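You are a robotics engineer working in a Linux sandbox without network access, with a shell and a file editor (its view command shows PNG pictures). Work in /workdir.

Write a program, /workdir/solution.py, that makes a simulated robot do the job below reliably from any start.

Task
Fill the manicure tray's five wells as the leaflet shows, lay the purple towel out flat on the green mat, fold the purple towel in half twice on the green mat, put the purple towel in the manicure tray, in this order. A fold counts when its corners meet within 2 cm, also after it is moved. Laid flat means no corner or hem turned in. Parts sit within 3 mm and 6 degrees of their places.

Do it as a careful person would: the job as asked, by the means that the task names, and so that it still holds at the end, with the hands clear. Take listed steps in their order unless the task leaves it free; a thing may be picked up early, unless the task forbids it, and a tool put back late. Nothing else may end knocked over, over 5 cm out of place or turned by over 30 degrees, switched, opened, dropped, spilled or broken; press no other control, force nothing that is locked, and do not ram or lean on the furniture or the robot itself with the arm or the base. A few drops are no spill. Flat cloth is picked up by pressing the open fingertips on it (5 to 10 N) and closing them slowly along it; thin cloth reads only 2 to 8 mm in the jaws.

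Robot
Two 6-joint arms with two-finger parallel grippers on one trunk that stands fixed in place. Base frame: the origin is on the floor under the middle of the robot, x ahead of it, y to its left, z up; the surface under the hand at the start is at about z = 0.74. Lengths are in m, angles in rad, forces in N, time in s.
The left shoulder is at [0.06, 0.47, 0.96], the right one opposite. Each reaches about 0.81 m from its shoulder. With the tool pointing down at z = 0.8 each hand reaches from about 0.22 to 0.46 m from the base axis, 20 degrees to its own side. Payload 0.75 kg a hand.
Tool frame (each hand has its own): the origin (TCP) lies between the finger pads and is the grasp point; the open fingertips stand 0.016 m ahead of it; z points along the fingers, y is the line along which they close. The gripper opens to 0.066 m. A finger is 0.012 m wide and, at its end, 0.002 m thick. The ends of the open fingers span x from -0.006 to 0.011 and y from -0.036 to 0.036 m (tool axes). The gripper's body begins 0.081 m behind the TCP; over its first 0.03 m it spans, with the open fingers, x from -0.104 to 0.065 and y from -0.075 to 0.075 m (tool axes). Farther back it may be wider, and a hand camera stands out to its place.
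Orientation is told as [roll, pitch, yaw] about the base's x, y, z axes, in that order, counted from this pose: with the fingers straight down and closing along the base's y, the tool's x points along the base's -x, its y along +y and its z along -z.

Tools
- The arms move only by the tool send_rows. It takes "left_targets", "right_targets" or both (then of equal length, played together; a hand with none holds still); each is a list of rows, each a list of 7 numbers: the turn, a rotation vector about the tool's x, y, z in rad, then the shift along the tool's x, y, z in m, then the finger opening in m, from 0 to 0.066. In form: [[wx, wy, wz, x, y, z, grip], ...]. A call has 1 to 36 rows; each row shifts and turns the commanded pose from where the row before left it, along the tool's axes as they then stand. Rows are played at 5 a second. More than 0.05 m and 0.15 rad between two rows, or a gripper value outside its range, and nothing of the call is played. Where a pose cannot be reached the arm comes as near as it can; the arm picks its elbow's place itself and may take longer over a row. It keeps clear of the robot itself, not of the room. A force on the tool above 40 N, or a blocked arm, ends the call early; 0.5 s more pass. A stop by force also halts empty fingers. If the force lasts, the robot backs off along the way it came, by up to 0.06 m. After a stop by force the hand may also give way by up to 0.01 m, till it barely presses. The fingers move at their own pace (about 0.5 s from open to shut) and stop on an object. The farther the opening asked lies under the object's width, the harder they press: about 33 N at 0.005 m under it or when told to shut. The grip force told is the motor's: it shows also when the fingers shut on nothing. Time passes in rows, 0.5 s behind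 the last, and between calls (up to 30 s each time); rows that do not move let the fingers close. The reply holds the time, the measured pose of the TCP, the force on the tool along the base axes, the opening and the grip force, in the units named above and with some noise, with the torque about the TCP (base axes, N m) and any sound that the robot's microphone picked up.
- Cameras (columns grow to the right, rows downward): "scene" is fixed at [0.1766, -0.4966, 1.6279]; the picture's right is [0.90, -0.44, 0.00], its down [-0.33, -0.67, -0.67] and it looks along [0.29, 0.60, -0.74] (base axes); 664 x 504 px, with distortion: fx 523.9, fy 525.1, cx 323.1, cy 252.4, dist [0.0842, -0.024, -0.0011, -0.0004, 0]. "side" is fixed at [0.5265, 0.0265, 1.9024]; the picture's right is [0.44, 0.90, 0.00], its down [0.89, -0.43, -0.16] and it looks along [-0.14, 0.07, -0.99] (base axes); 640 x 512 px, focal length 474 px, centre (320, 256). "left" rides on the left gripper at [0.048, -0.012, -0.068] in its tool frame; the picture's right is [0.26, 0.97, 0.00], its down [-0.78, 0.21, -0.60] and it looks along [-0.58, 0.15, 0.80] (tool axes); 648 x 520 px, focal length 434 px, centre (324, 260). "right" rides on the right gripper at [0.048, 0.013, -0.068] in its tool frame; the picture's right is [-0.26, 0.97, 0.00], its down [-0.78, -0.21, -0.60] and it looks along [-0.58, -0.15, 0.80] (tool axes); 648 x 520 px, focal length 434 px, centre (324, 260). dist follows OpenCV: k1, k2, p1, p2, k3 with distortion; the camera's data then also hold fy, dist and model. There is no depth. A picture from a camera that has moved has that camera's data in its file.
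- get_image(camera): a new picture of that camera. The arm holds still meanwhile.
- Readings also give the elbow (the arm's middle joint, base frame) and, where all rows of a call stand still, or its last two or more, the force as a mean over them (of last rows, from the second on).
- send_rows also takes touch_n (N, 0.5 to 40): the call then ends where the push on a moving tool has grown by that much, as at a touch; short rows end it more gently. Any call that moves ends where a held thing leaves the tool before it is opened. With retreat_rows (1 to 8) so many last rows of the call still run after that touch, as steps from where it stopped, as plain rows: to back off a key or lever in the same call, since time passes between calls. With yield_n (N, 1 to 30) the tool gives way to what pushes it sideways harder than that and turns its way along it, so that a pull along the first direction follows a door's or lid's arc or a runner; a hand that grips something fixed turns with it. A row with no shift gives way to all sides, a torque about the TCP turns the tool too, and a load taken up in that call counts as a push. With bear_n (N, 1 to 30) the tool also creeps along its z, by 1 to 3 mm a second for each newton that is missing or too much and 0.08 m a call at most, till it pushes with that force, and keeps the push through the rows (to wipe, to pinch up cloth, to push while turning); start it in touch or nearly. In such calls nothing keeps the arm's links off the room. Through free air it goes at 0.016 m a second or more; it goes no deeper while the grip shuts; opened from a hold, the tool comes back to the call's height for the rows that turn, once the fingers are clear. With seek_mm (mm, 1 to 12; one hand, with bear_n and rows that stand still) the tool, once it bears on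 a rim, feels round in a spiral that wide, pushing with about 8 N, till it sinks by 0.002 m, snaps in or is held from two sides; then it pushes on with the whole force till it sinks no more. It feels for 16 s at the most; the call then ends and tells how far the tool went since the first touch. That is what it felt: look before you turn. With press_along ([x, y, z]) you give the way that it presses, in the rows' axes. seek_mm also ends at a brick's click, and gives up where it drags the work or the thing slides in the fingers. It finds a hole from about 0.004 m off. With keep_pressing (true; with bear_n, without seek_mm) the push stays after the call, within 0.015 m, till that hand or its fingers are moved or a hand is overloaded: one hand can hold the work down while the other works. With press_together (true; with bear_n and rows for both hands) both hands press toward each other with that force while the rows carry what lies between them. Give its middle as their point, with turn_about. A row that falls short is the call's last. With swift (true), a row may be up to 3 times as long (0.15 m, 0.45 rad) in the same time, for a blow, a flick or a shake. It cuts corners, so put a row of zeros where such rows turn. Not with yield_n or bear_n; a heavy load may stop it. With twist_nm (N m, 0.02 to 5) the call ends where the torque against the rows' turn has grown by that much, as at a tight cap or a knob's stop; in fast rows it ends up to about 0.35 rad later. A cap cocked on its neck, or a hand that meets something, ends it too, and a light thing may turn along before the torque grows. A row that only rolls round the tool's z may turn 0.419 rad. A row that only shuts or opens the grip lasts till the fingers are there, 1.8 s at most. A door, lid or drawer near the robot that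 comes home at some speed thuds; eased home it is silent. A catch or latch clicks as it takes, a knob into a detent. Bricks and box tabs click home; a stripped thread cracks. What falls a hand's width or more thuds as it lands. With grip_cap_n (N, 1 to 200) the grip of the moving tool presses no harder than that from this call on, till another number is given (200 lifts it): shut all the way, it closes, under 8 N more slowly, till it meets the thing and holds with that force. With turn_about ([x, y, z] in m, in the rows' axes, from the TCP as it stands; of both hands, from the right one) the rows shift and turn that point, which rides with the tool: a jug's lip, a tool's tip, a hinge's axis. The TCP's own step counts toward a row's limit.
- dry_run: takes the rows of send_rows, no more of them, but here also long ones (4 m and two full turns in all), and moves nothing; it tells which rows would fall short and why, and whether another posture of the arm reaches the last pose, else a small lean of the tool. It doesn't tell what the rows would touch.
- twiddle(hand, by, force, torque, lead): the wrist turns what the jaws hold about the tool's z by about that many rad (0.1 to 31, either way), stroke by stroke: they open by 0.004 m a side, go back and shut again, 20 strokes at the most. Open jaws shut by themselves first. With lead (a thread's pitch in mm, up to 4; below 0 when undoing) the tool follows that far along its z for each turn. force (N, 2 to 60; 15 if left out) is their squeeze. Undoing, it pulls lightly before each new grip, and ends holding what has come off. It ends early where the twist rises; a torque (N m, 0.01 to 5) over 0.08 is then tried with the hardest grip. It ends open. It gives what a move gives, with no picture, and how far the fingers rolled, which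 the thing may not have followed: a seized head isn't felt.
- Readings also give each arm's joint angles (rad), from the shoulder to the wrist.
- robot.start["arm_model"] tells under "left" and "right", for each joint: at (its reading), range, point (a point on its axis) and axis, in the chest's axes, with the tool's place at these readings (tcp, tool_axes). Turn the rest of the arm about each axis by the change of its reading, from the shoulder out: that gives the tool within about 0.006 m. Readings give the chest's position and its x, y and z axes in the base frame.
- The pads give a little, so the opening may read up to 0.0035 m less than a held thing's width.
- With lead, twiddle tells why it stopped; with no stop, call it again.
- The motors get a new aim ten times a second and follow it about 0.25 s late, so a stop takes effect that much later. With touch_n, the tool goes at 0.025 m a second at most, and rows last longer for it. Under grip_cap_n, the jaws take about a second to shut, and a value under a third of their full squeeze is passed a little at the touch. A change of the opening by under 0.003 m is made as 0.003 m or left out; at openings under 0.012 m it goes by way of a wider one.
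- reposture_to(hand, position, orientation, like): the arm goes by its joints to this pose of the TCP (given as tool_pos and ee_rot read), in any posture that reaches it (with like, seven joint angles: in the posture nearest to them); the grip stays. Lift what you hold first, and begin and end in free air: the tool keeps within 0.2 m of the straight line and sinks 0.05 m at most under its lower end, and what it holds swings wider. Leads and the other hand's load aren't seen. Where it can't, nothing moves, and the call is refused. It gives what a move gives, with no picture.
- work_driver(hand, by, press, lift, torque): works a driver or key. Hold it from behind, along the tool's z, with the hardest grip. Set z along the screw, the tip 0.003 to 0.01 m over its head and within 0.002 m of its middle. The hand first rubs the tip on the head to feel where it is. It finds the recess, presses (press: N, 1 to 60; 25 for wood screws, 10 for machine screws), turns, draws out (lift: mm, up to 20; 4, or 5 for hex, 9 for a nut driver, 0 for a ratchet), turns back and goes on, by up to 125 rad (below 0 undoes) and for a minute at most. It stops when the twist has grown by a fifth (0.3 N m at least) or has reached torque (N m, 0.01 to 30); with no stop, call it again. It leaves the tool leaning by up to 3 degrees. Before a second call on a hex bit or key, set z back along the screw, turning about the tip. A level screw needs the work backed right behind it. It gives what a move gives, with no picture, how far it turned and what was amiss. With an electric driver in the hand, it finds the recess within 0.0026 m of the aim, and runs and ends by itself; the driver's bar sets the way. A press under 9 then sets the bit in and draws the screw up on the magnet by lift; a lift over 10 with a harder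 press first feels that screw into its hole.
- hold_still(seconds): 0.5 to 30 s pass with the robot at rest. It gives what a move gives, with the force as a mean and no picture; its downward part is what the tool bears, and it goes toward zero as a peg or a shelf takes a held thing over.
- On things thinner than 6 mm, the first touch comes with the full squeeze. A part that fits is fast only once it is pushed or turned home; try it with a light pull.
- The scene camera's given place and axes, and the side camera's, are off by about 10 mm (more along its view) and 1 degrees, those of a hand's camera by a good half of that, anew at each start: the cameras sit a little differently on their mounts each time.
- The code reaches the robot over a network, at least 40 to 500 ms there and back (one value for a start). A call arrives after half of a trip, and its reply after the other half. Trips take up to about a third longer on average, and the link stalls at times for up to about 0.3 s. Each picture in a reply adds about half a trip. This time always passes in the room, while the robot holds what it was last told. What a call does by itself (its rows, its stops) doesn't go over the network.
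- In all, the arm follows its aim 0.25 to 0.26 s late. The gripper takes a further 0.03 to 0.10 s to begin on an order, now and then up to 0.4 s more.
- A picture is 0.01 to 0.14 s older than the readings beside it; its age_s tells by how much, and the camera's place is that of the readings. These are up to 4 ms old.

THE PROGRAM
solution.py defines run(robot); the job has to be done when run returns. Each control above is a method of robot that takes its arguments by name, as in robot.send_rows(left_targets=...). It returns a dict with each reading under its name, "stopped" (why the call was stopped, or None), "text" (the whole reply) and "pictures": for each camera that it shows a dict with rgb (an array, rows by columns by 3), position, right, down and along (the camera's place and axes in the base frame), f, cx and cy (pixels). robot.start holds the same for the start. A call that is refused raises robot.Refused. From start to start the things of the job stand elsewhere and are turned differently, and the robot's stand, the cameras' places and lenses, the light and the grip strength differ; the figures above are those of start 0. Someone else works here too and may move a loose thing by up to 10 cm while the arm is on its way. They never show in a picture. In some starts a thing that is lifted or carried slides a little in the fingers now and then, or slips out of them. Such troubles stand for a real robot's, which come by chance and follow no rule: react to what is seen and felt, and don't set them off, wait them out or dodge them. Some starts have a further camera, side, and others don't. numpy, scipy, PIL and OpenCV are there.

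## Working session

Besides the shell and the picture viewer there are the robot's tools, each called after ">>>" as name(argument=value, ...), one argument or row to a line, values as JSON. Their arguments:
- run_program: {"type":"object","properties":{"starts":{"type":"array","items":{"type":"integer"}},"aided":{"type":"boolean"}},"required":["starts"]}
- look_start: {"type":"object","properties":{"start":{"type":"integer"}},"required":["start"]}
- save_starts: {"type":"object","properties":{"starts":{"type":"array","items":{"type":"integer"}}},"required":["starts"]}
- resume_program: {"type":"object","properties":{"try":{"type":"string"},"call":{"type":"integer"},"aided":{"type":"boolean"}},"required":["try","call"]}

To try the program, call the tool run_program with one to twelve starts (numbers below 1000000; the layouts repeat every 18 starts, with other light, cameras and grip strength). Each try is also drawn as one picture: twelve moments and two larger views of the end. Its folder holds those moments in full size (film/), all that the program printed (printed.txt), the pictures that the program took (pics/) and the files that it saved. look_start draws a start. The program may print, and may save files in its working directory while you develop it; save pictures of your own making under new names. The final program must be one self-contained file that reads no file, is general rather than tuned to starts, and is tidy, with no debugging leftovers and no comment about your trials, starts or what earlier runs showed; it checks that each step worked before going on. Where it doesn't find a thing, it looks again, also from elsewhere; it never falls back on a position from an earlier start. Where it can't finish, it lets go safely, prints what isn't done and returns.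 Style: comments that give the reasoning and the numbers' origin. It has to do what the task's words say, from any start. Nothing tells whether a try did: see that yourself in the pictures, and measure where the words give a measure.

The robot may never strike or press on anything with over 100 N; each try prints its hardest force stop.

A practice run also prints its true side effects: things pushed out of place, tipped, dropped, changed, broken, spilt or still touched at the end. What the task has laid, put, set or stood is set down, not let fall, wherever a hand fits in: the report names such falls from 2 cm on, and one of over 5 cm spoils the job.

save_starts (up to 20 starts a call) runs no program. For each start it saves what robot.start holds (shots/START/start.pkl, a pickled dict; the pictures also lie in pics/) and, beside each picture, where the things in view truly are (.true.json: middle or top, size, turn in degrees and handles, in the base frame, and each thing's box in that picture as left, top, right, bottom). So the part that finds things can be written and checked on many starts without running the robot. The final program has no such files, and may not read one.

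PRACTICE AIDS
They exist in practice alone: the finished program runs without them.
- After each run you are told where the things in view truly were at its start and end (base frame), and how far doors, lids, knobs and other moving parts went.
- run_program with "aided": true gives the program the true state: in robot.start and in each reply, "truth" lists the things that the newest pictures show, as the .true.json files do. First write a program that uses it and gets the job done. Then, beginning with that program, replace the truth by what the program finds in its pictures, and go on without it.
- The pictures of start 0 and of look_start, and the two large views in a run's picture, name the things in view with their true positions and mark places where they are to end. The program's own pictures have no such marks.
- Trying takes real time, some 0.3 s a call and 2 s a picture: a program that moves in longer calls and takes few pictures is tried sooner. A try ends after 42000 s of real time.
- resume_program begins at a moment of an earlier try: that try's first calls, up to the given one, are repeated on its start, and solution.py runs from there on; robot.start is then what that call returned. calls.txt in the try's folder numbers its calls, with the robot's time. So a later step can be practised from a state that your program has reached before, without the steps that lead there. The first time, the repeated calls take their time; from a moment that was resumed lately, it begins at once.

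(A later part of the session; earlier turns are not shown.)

>>> run_program(
  starts=[0,3,9],
  aided=true,
)

```text
start 0: the program ran to its end; ended at 453 s after 299 calls; force stops 0; side effects: none; picture: runs/007_start0/film.png
truly, at the start (base frame, m): manicure tray middle [0.509, 0.556, 0.751], turned 1.0 degrees; red polish bottle middle [0.284, 0.594, 0.775], turned -90.0 degrees; remover bottle middle [0.324, 0.476, 0.789], turned 83.0 degrees; cuticle cream jar middle [0.293, 0.659, 0.76], turned -99.0 degrees; pink polish bottle middle [0.36, -0.203, 0.775], turned -47.0 degrees; nail buffer block middle [0.399, -0.117, 0.785], turned -106.0 degrees; purple towel middle [0.526, -0.167, 0.762], its own corners [[0.409, -0.086, 0.764], [0.471, -0.21, 0.743], [0.602, -0.267, 0.743], [0.54, -0.022, 0.747]], 29% lying open; green mat top [0.461, 0.17, 0.743], turned 90.0 degrees; manicure tray top [0.478, 0.555, 0.746], turned 91.0 degrees
truly, at the end (base frame, m): manicure tray middle [0.502, 0.553, 0.751], turned 2.0 degrees; red polish bottle middle [0.607, 0.5, 0.783], turned -88.0 degrees; remover bottle middle [0.602, 0.657, 0.797], turned -88.0 degrees; cuticle cream jar middle [0.606, 0.554, 0.768], turned -127.0 degrees; pink polish bottle middle [0.609, 0.454, 0.783], turned -89.0 degrees; nail buffer block middle [0.603, 0.607, 0.793], turned 91.0 degrees; purple towel middle [0.526, -0.167, 0.762], its own corners [[0.408, -0.088, 0.763], [0.471, -0.21, 0.743], [0.602, -0.267, 0.743], [0.54, -0.022, 0.747]], 29% lying open; green mat top [0.461, 0.17, 0.743], turned 90.0 degrees; manicure tray top [0.471, 0.552, 0.746], turned 92.0 degrees; white round bead middle [0.456, -0.44, 0.753], turned -90.0 degrees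; purple round bead middle [0.406, -0.49, 0.753], turned -90.0 degrees; black round bead middle [0.456, -0.49, 0.753], turned -90.0 degrees; gold flat bead middle [0.506, -0.44, 0.75], turned -90.0 degrees; red round bead middle [0.506, -0.49, 0.753], turned -90.0 degrees; charm pin middle [0.476, -0.59, 0.813], turned -90.0 degrees; teal round bead middle [0.406, -0.69, 0.753], turned -90.0 degrees
[299 453s v105] end real 538

start 3: the program ran to its end; ended at 535 s after 370 calls; force stops 0; side effects: none; picture: runs/007_start3/film.png
truly, at the start (base frame, m): manicure tray middle [0.649, 0.455, 0.751], turned 0.0 degrees; red polish bottle middle [0.353, 0.238, 0.775], turned -115.0 degrees; remover bottle middle [0.446, 0.559, 0.789], turned 178.0 degrees; cuticle cream jar middle [0.423, 0.406, 0.76], turned 31.0 degrees; pink polish bottle middle [0.432, -0.351, 0.775], turned -171.0 degrees; nail buffer block middle [0.447, -0.217, 0.785], turned -25.0 degrees; purple towel middle [0.671, -0.329, 0.764], its own corners [[0.621, -0.237, 0.743], [0.641, -0.363, 0.742], [0.749, -0.442, 0.743], [0.705, -0.189, 0.743]], 26% lying open; green mat top [0.561, 0.07, 0.743], turned 90.0 degrees; manicure tray top [0.617, 0.454, 0.746], turned 90.0 degrees
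truly, at the end (base frame, m): manicure tray middle [0.639, 0.453, 0.751], turned 1.0 degrees; red polish bottle middle [0.353, 0.238, 0.775], turned -115.0 degrees; remover bottle middle [0.74, 0.554, 0.797], turned -87.0 degrees; cuticle cream jar middle [0.423, 0.406, 0.76], turned 31.0 degrees; pink polish bottle middle [0.432, -0.351, 0.775], turned -171.0 degrees; nail buffer block middle [0.741, 0.505, 0.793], turned 91.0 degrees; purple towel middle [0.671, -0.329, 0.764], its own corners [[0.621, -0.237, 0.743], [0.641, -0.363, 0.742], [0.749, -0.442, 0.743], [0.705, -0.189, 0.743]], 26% lying open; green mat top [0.561, 0.07, 0.743], turned 90.0 degrees; manicure tray top [0.607, 0.453, 0.746], turned 91.0 degrees
(part)
    ~~~~~~~~~^^^^^^
  File "solution.py", line 1418, in seat
    raise Failure(f"the {part.name} could not be put in its well")
<run_path>.Failure: the nail buffer could not be put in its well

[370 535s v110] end real 668

start 9: the program ran to its end; ended at 693 s after 433 calls; force stops 0; side effects: none; picture: runs/007_start9/film.png
truly, at the start (base frame, m): manicure tray middle [0.643, 0.477, 0.751], turned 88.0 degrees; red polish bottle middle [0.306, 0.2, 0.775], turned 3.0 degrees; remover bottle middle [0.329, 0.36, 0.789], turned 120.0 degrees; cuticle cream jar middle [0.427, 0.437, 0.76], turned -6.0 degrees; pink polish bottle middle [0.309, -0.164, 0.775], turned -20.0 degrees; nail buffer block middle [0.462, -0.227, 0.785], turned 54.0 degrees; purple towel middle [0.57, -0.345, 0.762], its own corners [[0.508, -0.251, 0.743], [0.527, -0.393, 0.743], [0.651, -0.448, 0.743], [0.59, -0.195, 0.743]], 29% lying open; green mat top [0.511, 0.07, 0.743], turned 90.0 degrees; manicure tray top [0.642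, 0.446, 0.746], turned 178.0 degrees
truly, at the end (base frame, m): manicure tray middle [0.641, 0.478, 0.751], turned 89.0 degrees; red polish bottle middle [0.306, 0.2, 0.775], turned 3.0 degrees; remover bottle middle [0.543, 0.583, 0.797], turned 0.0 degrees; cuticle cream jar middle [0.646, 0.58, 0.768], turned -112.0 degrees; pink polish bottle middle [0.309, -0.164, 0.775], turned -20.0 degrees; nail buffer block middle [0.593, 0.581, 0.793], turned 178.0 degrees; purple towel middle [0.57, -0.345, 0.762], its own corners [[0.508, -0.251, 0.743], [0.527, -0.393, 0.743], [0.651, -0.448, 0.743], [0.59, -0.195, 0.743]], 29% lying open; green mat top [0.511, 0.07, 0.743], turned 90.0 degrees; manicure tray top [0.64, 0.446, 0.746], turned 179.0 degrees
(part)
    ~~~~~~~~~^^^^^^
  File "solution.py", line 1418, in seat
    raise Failure(f"the {part.name} could not be put in its well")
<run_path>.Failure: the pink polish could not be put in its well

[433 693s v134] end real 720
```

```bash
cd /workdir && sq(){ sed 's/  */ /g;s/\[ /[/g' | cut -c1-150; }; grep -v ' reg True' runs/007_start3/notes.txt | sed -n '14,62p' | sq; echo; grep -E '##|!!|locate|plan|sweep' runs/007_start9/notes.txt | head -36| sq; echo; grep -E '##|!!|sweep' runs/007_start0/notes.txt | sq
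```

```text
[70 113s v36] expect [0.96] miss [-3. 1.5 -0.2 1.4 0.7 -0.2]
[72 117s v36] plan left lean 0.7 [754.2 550.5 748. ]
[78 130s v38] hold [0.89] w 33.8 [42.4 0.8 54.4] miss [5.7 -10.3 0.7 1.9 0.3 5.9] err [1.8 1.3 -1.7] yaw -2 tilt 0/1
[82 132s v40] hold [0.88] w 33.8 [42.2 -0. 54.8] miss [-3.3 -1.9 -1. 1.4 0.1 0.2] err [1.8 1.3 -1. ] yaw -2 tilt 0/1
[83 135s v40] miss [-2.5 -0.7 -0.8 0.7 1.3 0.6]
[84 136s v40] miss [-1.7 5.7 0.1 -0.6 1.8 -2. ]
[85 137s v40] miss [3.8 -3.2 1. -0.8 1.2 -0.1]
[86 139s v40] miss [3.2 -1.3 0.2 -1.5 1.1 -2. ]
[88 139s v42] hold [0.96] w 33.8 [44.2 0.5 52.7] miss [3.1 -0. 0.6 -2. 1.2 -2.9] err [1.7 1.1 -1.2] yaw -2 tilt 2/0
[88 139s v42] release miss [3.1 -0. 0.6 -2. 1.2 -2.9] tray [649.7 451. -5.8]
[96 153s v44] locate remover bottle [753.4 548.9 748.3] [0.99] err [0.6 1.2 0.8] yaw -2 tilt 0/0
[100 161s v46] locate nail buffer [443.1 -221.3 739.5] [1.0] err [0.5 -0.2 -0.6] yaw 1 tilt 0/0
[100 161s v46] plan right lean 0.4 [420. 0. 743.]
[103 166s v47] expect [1.0] miss [-9.9 1.7 -0.9 0.4 -0.3 -2.8]
[108 171s v48] expect [1.0] miss [-2.4 -3.8 9.2 0.5 -0.7 -0.2]
[110 175s v48] plan right lean 0.4 [420. 0. 743.]
[116 185s v50] hold [1.0] w 24.0 [31.8 1.5 67.1] miss [-5.8 5.2 -0.5 -1. -0.2 -1.5] err [0.8 -0.5 0.7] yaw 0 tilt 0/1
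[117 187s v50] miss [10.2 -6.7 0.1 1.5 1.8 3.5]
[118 188s v50] miss [-2.8 7.2 -2.7 -0.6 -0.9 -2. ]
[119 190s v50] miss [-7.9 0. 6. -1.5 -0.4 -4.3]
[119 190s v50] release miss [-7.9 0. 6. -1.5 -0.4 -4.3] tray [650.3 451.4 -6.8]
[127 204s v52] locate nail buffer [421.9 1.8 742.1] [0.99] err [1.1 -0.2 -1. ] yaw 0 tilt 0/0
[127 204s v52] plan left lean 0.82 [753.5 499.7 748. ]
[130 210s v53] expect [1.0] miss [-4.5 2.2 -2. 0. -3.1 -2.4]
[135 214s v54] expect [0.99] miss [-0.1 -2.3 3.4 0. 0.4 1.4]
[137 218s v54] plan left lean 0.82 [753.5 499.7 748. ]
[143 230s v56] hold [0.94] w 24.0 [52. 0.5 53.6] miss [9. 3.5 -3.6 -0.5 -0.5 -0.6] err [0.9 1.2 0.5] yaw 1 tilt 2/1
[147 234s v58] hold [0.93] w 24.0 [52.1 0.5 53.1] miss [2.1 0.9 -3. 0.3 0.4 0.8] err [-0. 1. 0.3] yaw 1 tilt 0/0
[148 236s v58] miss [-1.5 -6.5 0.8 0.7 0.8 0.6]
[149 236s v58] miss [-1.5 -8.4 -1.7 0.7 0.8 -1.3]
[150 238s v58] miss [-6.2 13.3 0.1 -2.5 0.5 -5.9]
[150 238s v58] ## nail buffer: it came down on the brim of its well
[153 241s v58] plan left lean 0.82 [753.5 499.2 748. ]
[160 252s v60] hold [0.86] w 24.0 [52.1 0.4 53.7] miss [7.8 0. 3.5 -0.4 1.6 -2. ] err [0.1 0.6 -0.4] yaw 2 tilt 1/1
[164 255s v62] hold [0.99] w 24.0 [52.6 0.3 53.1] miss [-3.8 -9.4 0.4 2.3 -0.7 5.1] err [-0.6 0.1 -0.2] yaw 1 tilt 1/1
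[165 257s v62] miss [0.5 -0.9 -4.5 0.3 -0.4 -0.9]
[166 258s v62] miss [-2.4 -2.4 -1.1 -0.2 -0.2 -0.1]
[167 259s v62] miss [4.1 10. 5. -1.9 1.8 -5.5]
[167 259s v62] ## nail buffer: it came down on the brim of its well
[170 262s v62] plan left lean 0.82 [753.5 499.1 748. ]
[177 274s v64] hold [0.89] w 24.0 [53.5 0.3 53.7] miss [7.9 4.4 -3.7 -1.2 1. -2.3] err [0.3 1.1 0.2] yaw 2 tilt 1/1
[181 277s v66] hold [0.97] w 24.0 [52.2 0.2 52.9] miss [-0.4 -4.3 -1. 0.7 -0.3 2.1] err [-0. 0.5 0.2] yaw 2 tilt 0/1
[182 279s v66] miss [-1.6 -5.6 -4.8 0.2 -0.3 -0.6]
[183 280s v66] miss [-0.1 8.2 0.4 -1. 0.9 -1.9]
[184 281s v66] miss [-1. 16.4 0.9 -2.2 0.6 -5.8]
[184 281s v66] ## nail buffer: it came down on the brim of its well
[187 284s v66] plan left lean 0.82 [753.3 499.1 748. ]
[194 296s v68] hold [0.9] w 24.0 [51.9 0.3 53.8] miss [4.4 2.8 0.9 -0.3 0.3 -1.7] err [0.1 1.1 0.3] yaw 2 tilt 1/0
[198 299s v70] hold [0.96] w 24.0 [52.1 0.4 53.1] miss [-1.3 -5.1 1.8 0.5 -0.8 1.4] err [-0. 1.2 -0.2] yaw 2 tilt 1/1

[35 59s v28] locate remover bottle [326.4 359.6 738.8] [0.94] err [-0. -0.5 -0.7] yaw -2 tilt 0/0
[35 59s v28] plan left lean -0.4 [543.6 585.2 748. ]
[45 75s v30] plan left lean -0.4 [543.6 585.2 748. ]
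[69 115s v38] locate remover bottle [542.1 585.5 748.6] [0.98] err [-0.7 1. 1.1] yaw -1 tilt 0/0
[73 123s v40] locate cream jar [424.4 438.7 740.9] [0.71] err [0.7 1. 0.9] yaw 96 tilt 0/0
[73 123s v40] plan left lean -0.4 [645.7 583.8 748. ]
[83 138s v42] plan left lean -0.4 [645.7 583.8 748. ]
[96 156s v46] ## cream jar: it came down on the brim of its well
[99 160s v46] plan left lean -0.4 [645.2 584.3 748. ]
[124 202s v54] locate cream jar [649.1 584.4 749.6] [0.79] err [0.4 2.2 1.6] yaw 96 tilt 0/0
[128 210s v56] locate nail buffer [462.6 -227.1 740. ] [0.99] err [-0.6 -1. -0.1] yaw 1 tilt 0/0
[128 210s v56] plan right lean 0.55 [380. 80. 743.]
[138 224s v58] plan right lean 0.55 [380. 80. 743.]
[155 254s v62] locate nail buffer [382.4 81. 742. ] [0.98] err [-0.4 -0.4 -1.1] yaw 1 tilt 0/0
[155 254s v62] plan left lean -0.4 [596.1 587.7 748. ]
[165 267s v64] plan left lean -0.4 [596.1 587.7 748. ]
[181 289s v70] ## nail buffer: it did not go down into its well
[184 293s v70] plan left lean -0.4 [596.3 586.4 748. ]
[209 333s v78] locate nail buffer [589.6 585. 747.4] [0.77] err [1.6 2.1 -0.7] yaw 3 tilt 0/0
[213 342s v80] locate pink polish [309.1 -164.2 739.3] [0.94] err [-0.2 -0.1 -0.7] yaw 2 tilt 0/0
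[213 342s v80] plan right lean -0.55 [380. 80. 743.]
[221 355s v82] ## pink polish: it is no longer where it was
[229 368s v84] locate pink polish [309. -164.2 739.3] [0.97] err [-0.2 -0.1 -0.7] yaw 0 tilt 0/0
[229 368s v84] plan right lean -0.55 [380. 80. 743.]
[237 381s v86] ## pink polish: it is no longer where it was
[245 393s v88] locate pink polish [309.1 -164.2 739.2] [0.94] err [-0.1 -0.1 -0.8] yaw 2 tilt 0/0
[245 393s v88] plan right lean -0.55 [380. 80. 743.]
[253 407s v90] ## pink polish: it is no longer where it was
[261 419s v92] locate pink polish [309.1 -164.2 738.9] [0.94] err [-0.1 -0.1 -1.1] yaw 0 tilt 0/0
[261 419s v92] plan right lean -0.55 [380. 80. 743.]
[269 432s v94] ## pink polish: it is no longer where it was
[277 445s v96] locate pink polish [309. -164.1 739. ] [0.96] err [-0.1 -0. -1. ] yaw 2 tilt 0/0
[277 445s v96] plan right lean -0.55 [380. 80. 743.]
[285 457s v98] ## pink polish: it is no longer where it was
[293 470s v100] locate pink polish [309.1 -164.2 739. ] [0.92] err [-0.1 -0.1 -1. ] yaw 1 tilt 0/0
[293 470s v100] plan right lean -0.55 [380. 80. 743.]

[129 194s v55] ## nail buffer: it did not go down into its well
```

```bash
cd /workdir && ls && wc -l src/*.py exp/*.py && cat src/a_kin.py src/b_view.py
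```

```text
dev.py
ed.py
exp
mk.sh
mont.py
pics
runs
shots
show.py
solution.py
src
start0
v
   163 src/a_kin.py
   202 src/b_view.py
   261 src/c_calib.py
   193 src/d_rig.py
   262 src/e_parts.py
   271 src/f_bench.py
   358 src/g_filling.py
    35 exp/base.py
    28 exp/cal1.py
    52 exp/cal2.py
    28 exp/col.py
    82 exp/dbg.py
    31 exp/e1.py
    33 exp/e2.py
    25 exp/e3.py
     5 exp/e4.py
    18 exp/fing.py
    35 exp/fing2.py
    12 exp/grip.py
    20 exp/lag.py
    31 exp/prof.py
    19 exp/rect.py
    28 exp/t1.py
    31 exp/t2.py
    23 exp/t3.py
    18 exp/t4.py
    15 exp/t5.py
    18 exp/wall.py
  2297 total
import cv2
import numpy as np
from scipy import ndimage
from scipy.spatial import cKDTree
from scipy.spatial.distance import cdist
from scipy.spatial.transform import Rotation

# ======================================================================================
# Geometry and kinematics
# ======================================================================================

TABLE_Z = 0.74                          # from the robot's data sheet
MAT_Z = TABLE_Z + 0.003                 # the mat is 3 mm thick
OPEN = 0.066                            # widest opening of the jaws
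TIP = 0.016                             # the fingertips stand this far ahead of the TCP
UP = np.array([0.0, 0.0, 1.0])
DOWN_POSE = np.diag([-1.0, 1.0, -1.0])  # tool axes when ee_rot reads zero

# Link lengths and joint ranges, taken from robot.start["arm_model"].
SHOULDER = {"left": np.array([0.06, 0.47, 0.96]), "right": np.array([0.06, -0.47, 0.96])}
MIRROR = {"left": -1.0, "right": 1.0}   # the left arm counts its three roll joints backwards
UPPER_ARM = np.array([0.0596, 0.0, 0.3])
FOREARM = 0.3
HAND = 0.1997
# The elbow (straight at 0.2) and the wrist (straight at 0) are kept bent, off their singularities,
# and the forearm is not rolled over.
JOINT_LOW = np.array([-3.0, -1.78, 0.30, -1.8, 0.22, -3.0])
JOINT_HIGH = np.array([3.0, 1.205, 3.05, 1.8, 2.17, 3.0])


def unit(v):
    v = np.asarray(v, float)
    return v / np.maximum(np.linalg.norm(v, axis=-1, keepdims=True), 1e-12)


def norm(v):
    return np.linalg.norm(v, axis=-1)


def wrap(angle, period=2 * np.pi):
    return (angle + period / 2) % period - period / 2


def heading(v):
    return np.arctan2(v[1], v[0])


def towards(angle):
    return np.array([np.cos(angle), np.sin(angle)])


def left_of(v):
    v = np.asarray(v, float)
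    return np.stack([-v[..., 1], v[..., 0]], axis=-1)


def at_height(xy, z):
    xy = np.asarray(xy, float)[..., :2]
    return np.concatenate([xy, np.broadcast_to(np.asarray(z, float)[..., None], xy.shape[:-1] + (1,))], axis=-1)


def turn(rotvec):
    return cv2.Rodrigues(np.asarray(rotvec, float))[0]


def turn_of(matrix):
    return Rotation.from_matrix(matrix).as_rotvec()


def turn_z(angle):
    return turn(UP * angle)


class Pose:
    """A place and three axes (the columns of R) in some outer frame."""

    def __init__(self, p, R):
        self.p, self.R = np.array(p, float), np.array(R, float)

    def __matmul__(self, other):
        return Pose(self.p + self.R @ other.p, self.R @ other.R)

    def inv(self):
        return Pose(-self.R.T @ self.p, self.R.T)

    def outer(self, points):
        return np.asarray(points) @ self.R.T + self.p

    def inner(self, points):
        return (np.asarray(points) - self.p) @ self.R

    def shifted(self, shift):
        return Pose(self.p + shift, self.R)

    def nudged(self, twist):
        """Turned by twist[:3] about its own origin and shifted by twist[3:], both in outer axes."""
        return Pose(self.p + twist[3:], turn(twist[:3]) @ self.R)

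    def twist_to(self, other):
        return np.r_[turn_of(other.R @ self.R.T), other.p - self.p]

    def ahead(self, distance):
        return self.shifted(self.R[:, 2] * distance)

    def blend(self, other, share):
        return Pose(self.p + share * (other.p - self.p), self.R @ turn(share * turn_of(self.R.T @ other.R)))


def tool_axes(yaw, lean=0.0, lean_to=0.0):
    """Fingers down, camera facing `yaw`, then the fingertips swung by `lean` towards `lean_to`."""
    return turn(lean * np.array([np.sin(lean_to), -np.cos(lean_to), 0.0])) @ turn_z(yaw) @ DOWN_POSE


def joint_frames(side, q):
    """A point on each joint's axis, the axes, and the tool's pose, for six joint angles."""
    m = MIRROR[side]
    chain = (((0, 0, 0), (0, 0, m)), ((0, 0, 0), (0, 1, 0)), (UPPER_ARM, (0, 1, 0)),
             ((0, 0, FOREARM), (0, 0, m)), ((0, 0, 0), (0, 1, 0)), ((0, 0, 0), (0, 0, m)))
    p, R, points, axes = SHOULDER[side], np.eye(3), [], []
    for (link, axis), angle in zip(chain, q):
        p = p + R @ link
        points.append(p)
        axes.append(R @ axis)
        R = R @ turn(np.multiply(axis, angle))
    return np.array(points), np.array(axes), Pose(p + R[:, 2] * HAND, R)


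def joints_for(side, pose):
    """Elbow-up joint angles for a tool pose; beyond the arm's length, those of the straight arm."""
    w = pose.p - HAND * pose.R[:, 2] - SHOULDER[side]
    upper, crank = norm(UPPER_ARM), np.arctan2(UPPER_ARM[0], UPPER_ARM[2])
    cos_bend = np.clip((w @ w - upper ** 2 - FOREARM ** 2) / (2 * upper * FOREARM), -1, 1)
    bend, swing = np.arccos(cos_bend), heading(w)
    lift = (np.arctan2(norm(w[:2]), w[2]) - crank
            - np.arctan2(FOREARM * np.sin(bend), upper + FOREARM * cos_bend))
    R = (turn_z(swing) @ turn([0, lift + bend + crank, 0])).T @ pose.R
    m = MIRROR[side]
    return np.array([m * swing, lift, bend + crank, m * np.arctan2(R[1, 2], R[0, 2]),
                     np.arccos(np.clip(R[2, 2], -1, 1)), m * np.arctan2(R[2, 1], -R[2, 0])])


def outward(side, point):
    """The level direction in which the arm stretches to get to a point."""
    return at_height(unit(np.asarray(point)[:2] - SHOULDER[side][:2]), 0.0)


def reachable(side, pose, spare=0.012):
    """Whether the arm gets there with `spare` metres of stretch left for corrections."""
    q = joints_for(side, pose.shifted(outward(side, pose.p) * spare))
    return bool(np.all(q > JOINT_LOW) and np.all(q < JOINT_HIGH))


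def within_reach(side, pose):
    """The pose itself, or the one that the arm takes with its joints held inside their ranges."""
    q = joints_for(side, pose)
    held = np.clip(q, JOINT_LOW, JOINT_HIGH)
    if np.array_equal(q, held):
        return pose
    for back in np.arange(0.001, 0.03, 0.001):
        nearer = pose.shifted(-outward(side, pose.p) * back)
        if reachable(side, nearer, 0.0):
            return nearer
    return joint_frames(side, held)[2]


# ======================================================================================
# Pictures
# ======================================================================================

# Hue (middle, half width; degrees) and saturation range of each paint after white balance,
# measured in pictures of the things.
PAINTS = {
    "green": (152, 32, 0.19, 0.60),
    "purple": (268, 24, 0.18, 0.80),
    "wood": (35, 14, 0.27, 0.69),
    "orange": (36, 12, 0.62, 1.00),
    "mint": (135, 45, 0.045, 0.16),
    "blue": (209, 14, 0.36, 1.00),
    "red": (355, 11, 0.52, 1.00),
    "pink": (338, 16, 0.19, 0.52),
}


def sample(image, pixels):
    """Bilinear values of an image at [..., (column, row)]."""
    pixels = np.asarray(pixels, float)
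    where = [pixels[..., 1].ravel(), pixels[..., 0].ravel()]
    planes = [image] if image.ndim == 2 else np.moveaxis(image, 2, 0)
    values = [ndimage.map_coordinates(plane, where, output=float, order=1, mode="nearest") for plane in planes]
    return np.stack(values, -1).reshape(pixels.shape[:-1] + image.shape[2:])


def disc(radius):
    return cv2.getStructuringElement(cv2.MORPH_ELLIPSE, (2 * radius + 1, 2 * radius + 1))


def grown(mask, radius):
    return cv2.dilate(mask.astype(np.uint8), disc(radius)) > 0


def shrunk(mask, radius):
    return cv2.erode(mask.astype(np.uint8), disc(radius)) > 0


def blobs(mask, least=1):
    """The connected patches of a mask, largest first."""
    _, labels, stats, _ = cv2.connectedComponentsWithStats(mask.astype(np.uint8))
    areas = stats[1:, cv2.CC_STAT_AREA]
    return [labels == i + 1 for i in np.argsort(-areas)[:16] if areas[i] >= least]


def outlines(mask, smooth=2.0):
    """Each outer contour of a mask as smoothed points with their outward normals."""
    found = []
    for contour in cv2.findContours(mask.astype(np.uint8), cv2.RETR_EXTERNAL, cv2.CHAIN_APPROX_NONE)[0]:
        if len(contour) >= 12:
            points = ndimage.gaussian_filter1d(contour[:, 0].astype(float), smooth, axis=0, mode="wrap")
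            found.append((points, left_of(unit(np.roll(points, -1, 0) - np.roll(points, 1, 0)))))
    return found


def white_gains(rgb, guess):
    """Channel gains that make the grey table and walls neutral; `guess` if too little of them shows."""
    pixels = rgb[::4, ::4].reshape(-1, 3).astype(np.float32) + 0.5
    shares = pixels / pixels.mean(1, keepdims=True)
    # A lamp tints along the red-blue axis only, which rules out the mat and the towel.
    usable = (pixels.min(1) > 70) & (pixels.max(1) < 250) & (np.abs(shares[:, 1] - 1) < 0.06)
    gains = np.array([0.95, 0.99, 1.07], np.float32)
    for spread in (0.22, 0.12):
        grey = usable & (np.ptp(shares * gains, axis=1) < spread)
        if grey.mean() < 0.06:
            return gains if guess is None else guess
        gains = 1 / np.median(shares[grey], axis=0)
    return gains


class View:
    """One picture, its colours, and the best known pose of the camera that took it."""

    def __init__(self, camera, picture, gains=None):
        self.camera = camera
        axes = np.array([picture["right"], picture["down"], picture["along"]], float).T
        self.told = Pose(picture["position"], Rotation.from_matrix(axes).as_matrix())
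        self.pose = self.told
        self.f = float(picture["f"])
        self.focal = np.array([self.f, picture.get("fy", self.f)])
        self.centre = np.array([picture["cx"], picture["cy"]]) - 0.5   # indices count pixel middles
        self.dist = np.array(picture.get("dist", np.zeros(5)), float)
        raw = np.asarray(picture["rgb"], np.uint8)
        self.shape = raw.shape[:2]
        self.gains = white_gains(raw, gains)
        self.rgb = cv2.GaussianBlur(raw.astype(np.float32), (0, 0), 0.7) * (self.gains / 255).astype(np.float32)
        self.hue, self.sat, self.value = cv2.split(cv2.cvtColor(self.rgb, cv2.COLOR_RGB2HSV))
        self.hidden = np.zeros(self.shape, bool)   # where the robot itself is in the way
        self.joints = None                         # of the arm that carries the camera
        self.tray = None                           # its frame; it hides the feet of parts in the wells
        self.marks = {}                            # rays along the landmarks' outlines

    def paint(self, name):
        middle, spread, low, high = PAINTS[name]
        # The hue of nearly black pixels is noise, hence the bound on the chroma.
        return ((np.abs(wrap(self.hue - middle, 360)) < spread) & (self.sat > low) & (self.sat <= high)
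                & (self.sat * self.value > min(0.045, 0.4 * low)))

    def pixel_size(self, point):
        return norm(point - self.pose.p) / self.f

    def _bend(self, xy):
        k1, k2, p1, p2, k3 = self.dist
        x, y = xy[..., 0], xy[..., 1]
        r2 = np.minimum(x * x + y * y, 2.0)
        gain = 1 + r2 * (k1 + r2 * (k2 + r2 * k3))
        return np.stack([x * gain + 2 * p1 * x * y + p2 * (r2 + 2 * x * x),
                         y * gain + p1 * (r2 + 2 * y * y) + 2 * p2 * x * y], axis=-1)

    def project(self, points, pose=None):
        local = (pose or self.pose).inner(points)
        flat = np.clip(local[..., :2] / np.maximum(local[..., 2:], 1e-3), -20, 20)
        return self._bend(flat) * self.focal + self.centre

    def rays(self, pixels):
        """Unit rays through pixels, in the camera's own axes."""
        bent = (np.asarray(pixels, float) - self.centre) / self.focal
        flat = bent
        for _ in range(6 if self.dist.any() else 0):
            flat = flat + bent - self._bend(flat)
        return unit(at_height(flat, 1.0))

    def on_level(self, pixels, z):
        rays = self.rays(pixels) @ self.pose.R.T
        return self.pose.p + rays * (z - self.pose.p[2]) / np.minimum(rays[..., 2:], -1e-3)

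    def shows(self, pixels, border=3):
        """Which pixels lie inside the picture and clear of the robot."""
        pixels = np.asarray(pixels, float)
        inside = np.all((pixels >= border) & (pixels <= np.array(self.shape[::-1]) - 1 - border), axis=-1)
        return inside & (sample(self.hidden.view(np.uint8), pixels) == 0)

    def edge_points(self, mask, beyond, most=160):
        """Sub-pixel points of a mask's outline, where the mask `beyond` lies just outside it."""
        found = outlines(mask)
        if not found:
            return np.zeros((0, 2))
        points, normals = (np.vstack(part) for part in zip(*found))
        keep = self.shows(points - 3 * normals) & self.shows(points + 4 * normals)
        for reach in (4, 6):
            keep &= sample(beyond.view(np.uint8), points + reach * normals) > 0.5
        every = int(keep.sum()) // most + 1
        points, normals = points[keep][::every], normals[keep][::every]
        # The edge lies where the tint is half way from inside to outside. Brightness is left
        # out, since contact shadows darken the ground right beside an edge.
        steps = np.arange(-3.0, 4.01, 0.5)
        colours = sample(self.rgb, points[:, None] + steps[:, None] * normals[:, None])
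        tints = colours / (colours.sum(-1, keepdims=True) + 0.02)
        across = (tints[:, 0] - tints[:, -1])[:, None]
        inside = np.clip(((tints - tints[:, -1:]) * across).sum(-1) / ((across ** 2).sum(-1) + 1e-9), 0, 1)
        return points + normals * (steps[0] - 0.25 + 0.5 * inside.sum(1))[:, None]


def box_gap(rays, eye, low, high):
    """Angle by which each ray from `eye` passes outside the outline of a box (all in its axes)."""
    bounds = np.array([low, high]) - eye
    seen = np.array([bounds[0] > 0, bounds[1] < 0])
    planes = []
    for a, b in ((0, 1), (1, 2), (2, 0)):
        for i in (0, 1):
            for j in (0, 1):
                if seen[i, a] != seen[j, b]:   # an outline edge joins a seen and an unseen face
                    plane = np.zeros(3)
                    plane[a], plane[b] = bounds[j, b], -bounds[i, a]
                    planes.append(plane if plane @ (bounds[0] + bounds[1]) < 0 else -plane)
    if not planes:
        return np.full(len(rays), -1.0)
    return (rays @ unit(planes).T).max(axis=1)


def hull_gap(points, corners):
    """Signed distance of plane points from the convex hull of `corners`; negative inside."""
    ring = corners[cv2.convexHull(corners.astype(np.float32), returnPoints=False)[:, 0]]
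    normals = -left_of(unit(np.roll(ring, -1, 0) - ring))
    return (points @ normals.T - (ring * normals).sum(1)).max(axis=-1)


def hull_mask(shape, corners):
    mask = np.zeros(shape, np.uint8)
    cv2.fillConvexPoly(mask, cv2.convexHull(np.round(corners * 8).astype(np.int32)), 1, shift=3)
    return mask > 0


def robust_fit(gaps, guess, spread, scales):
    """Gauss-Newton fit that holds each unknown near its guess and ignores outliers.

    `gaps` maps the unknowns to errors in pixels, `spread` is how far each unknown may be off,
    and `scales` gives, round by round, the error beyond which a point stops counting.
    """
    guess, spread = np.asarray(guess, float), np.asarray(spread, float)
    off = np.zeros(len(guess))
    for scale in scales:
        x = guess + off * spread
        errors = gaps(x)
        slopes = np.array([(gaps(x + step) - errors) / 1e-3 for step in np.diag(spread * 1e-3)])
        weighted = slopes / (1 + (errors / scale) ** 2) ** 2
        off -= np.linalg.solve(weighted @ slopes.T + np.eye(len(x)), weighted @ errors + off)
    x = guess + off * spread
    return x, gaps(x)
```

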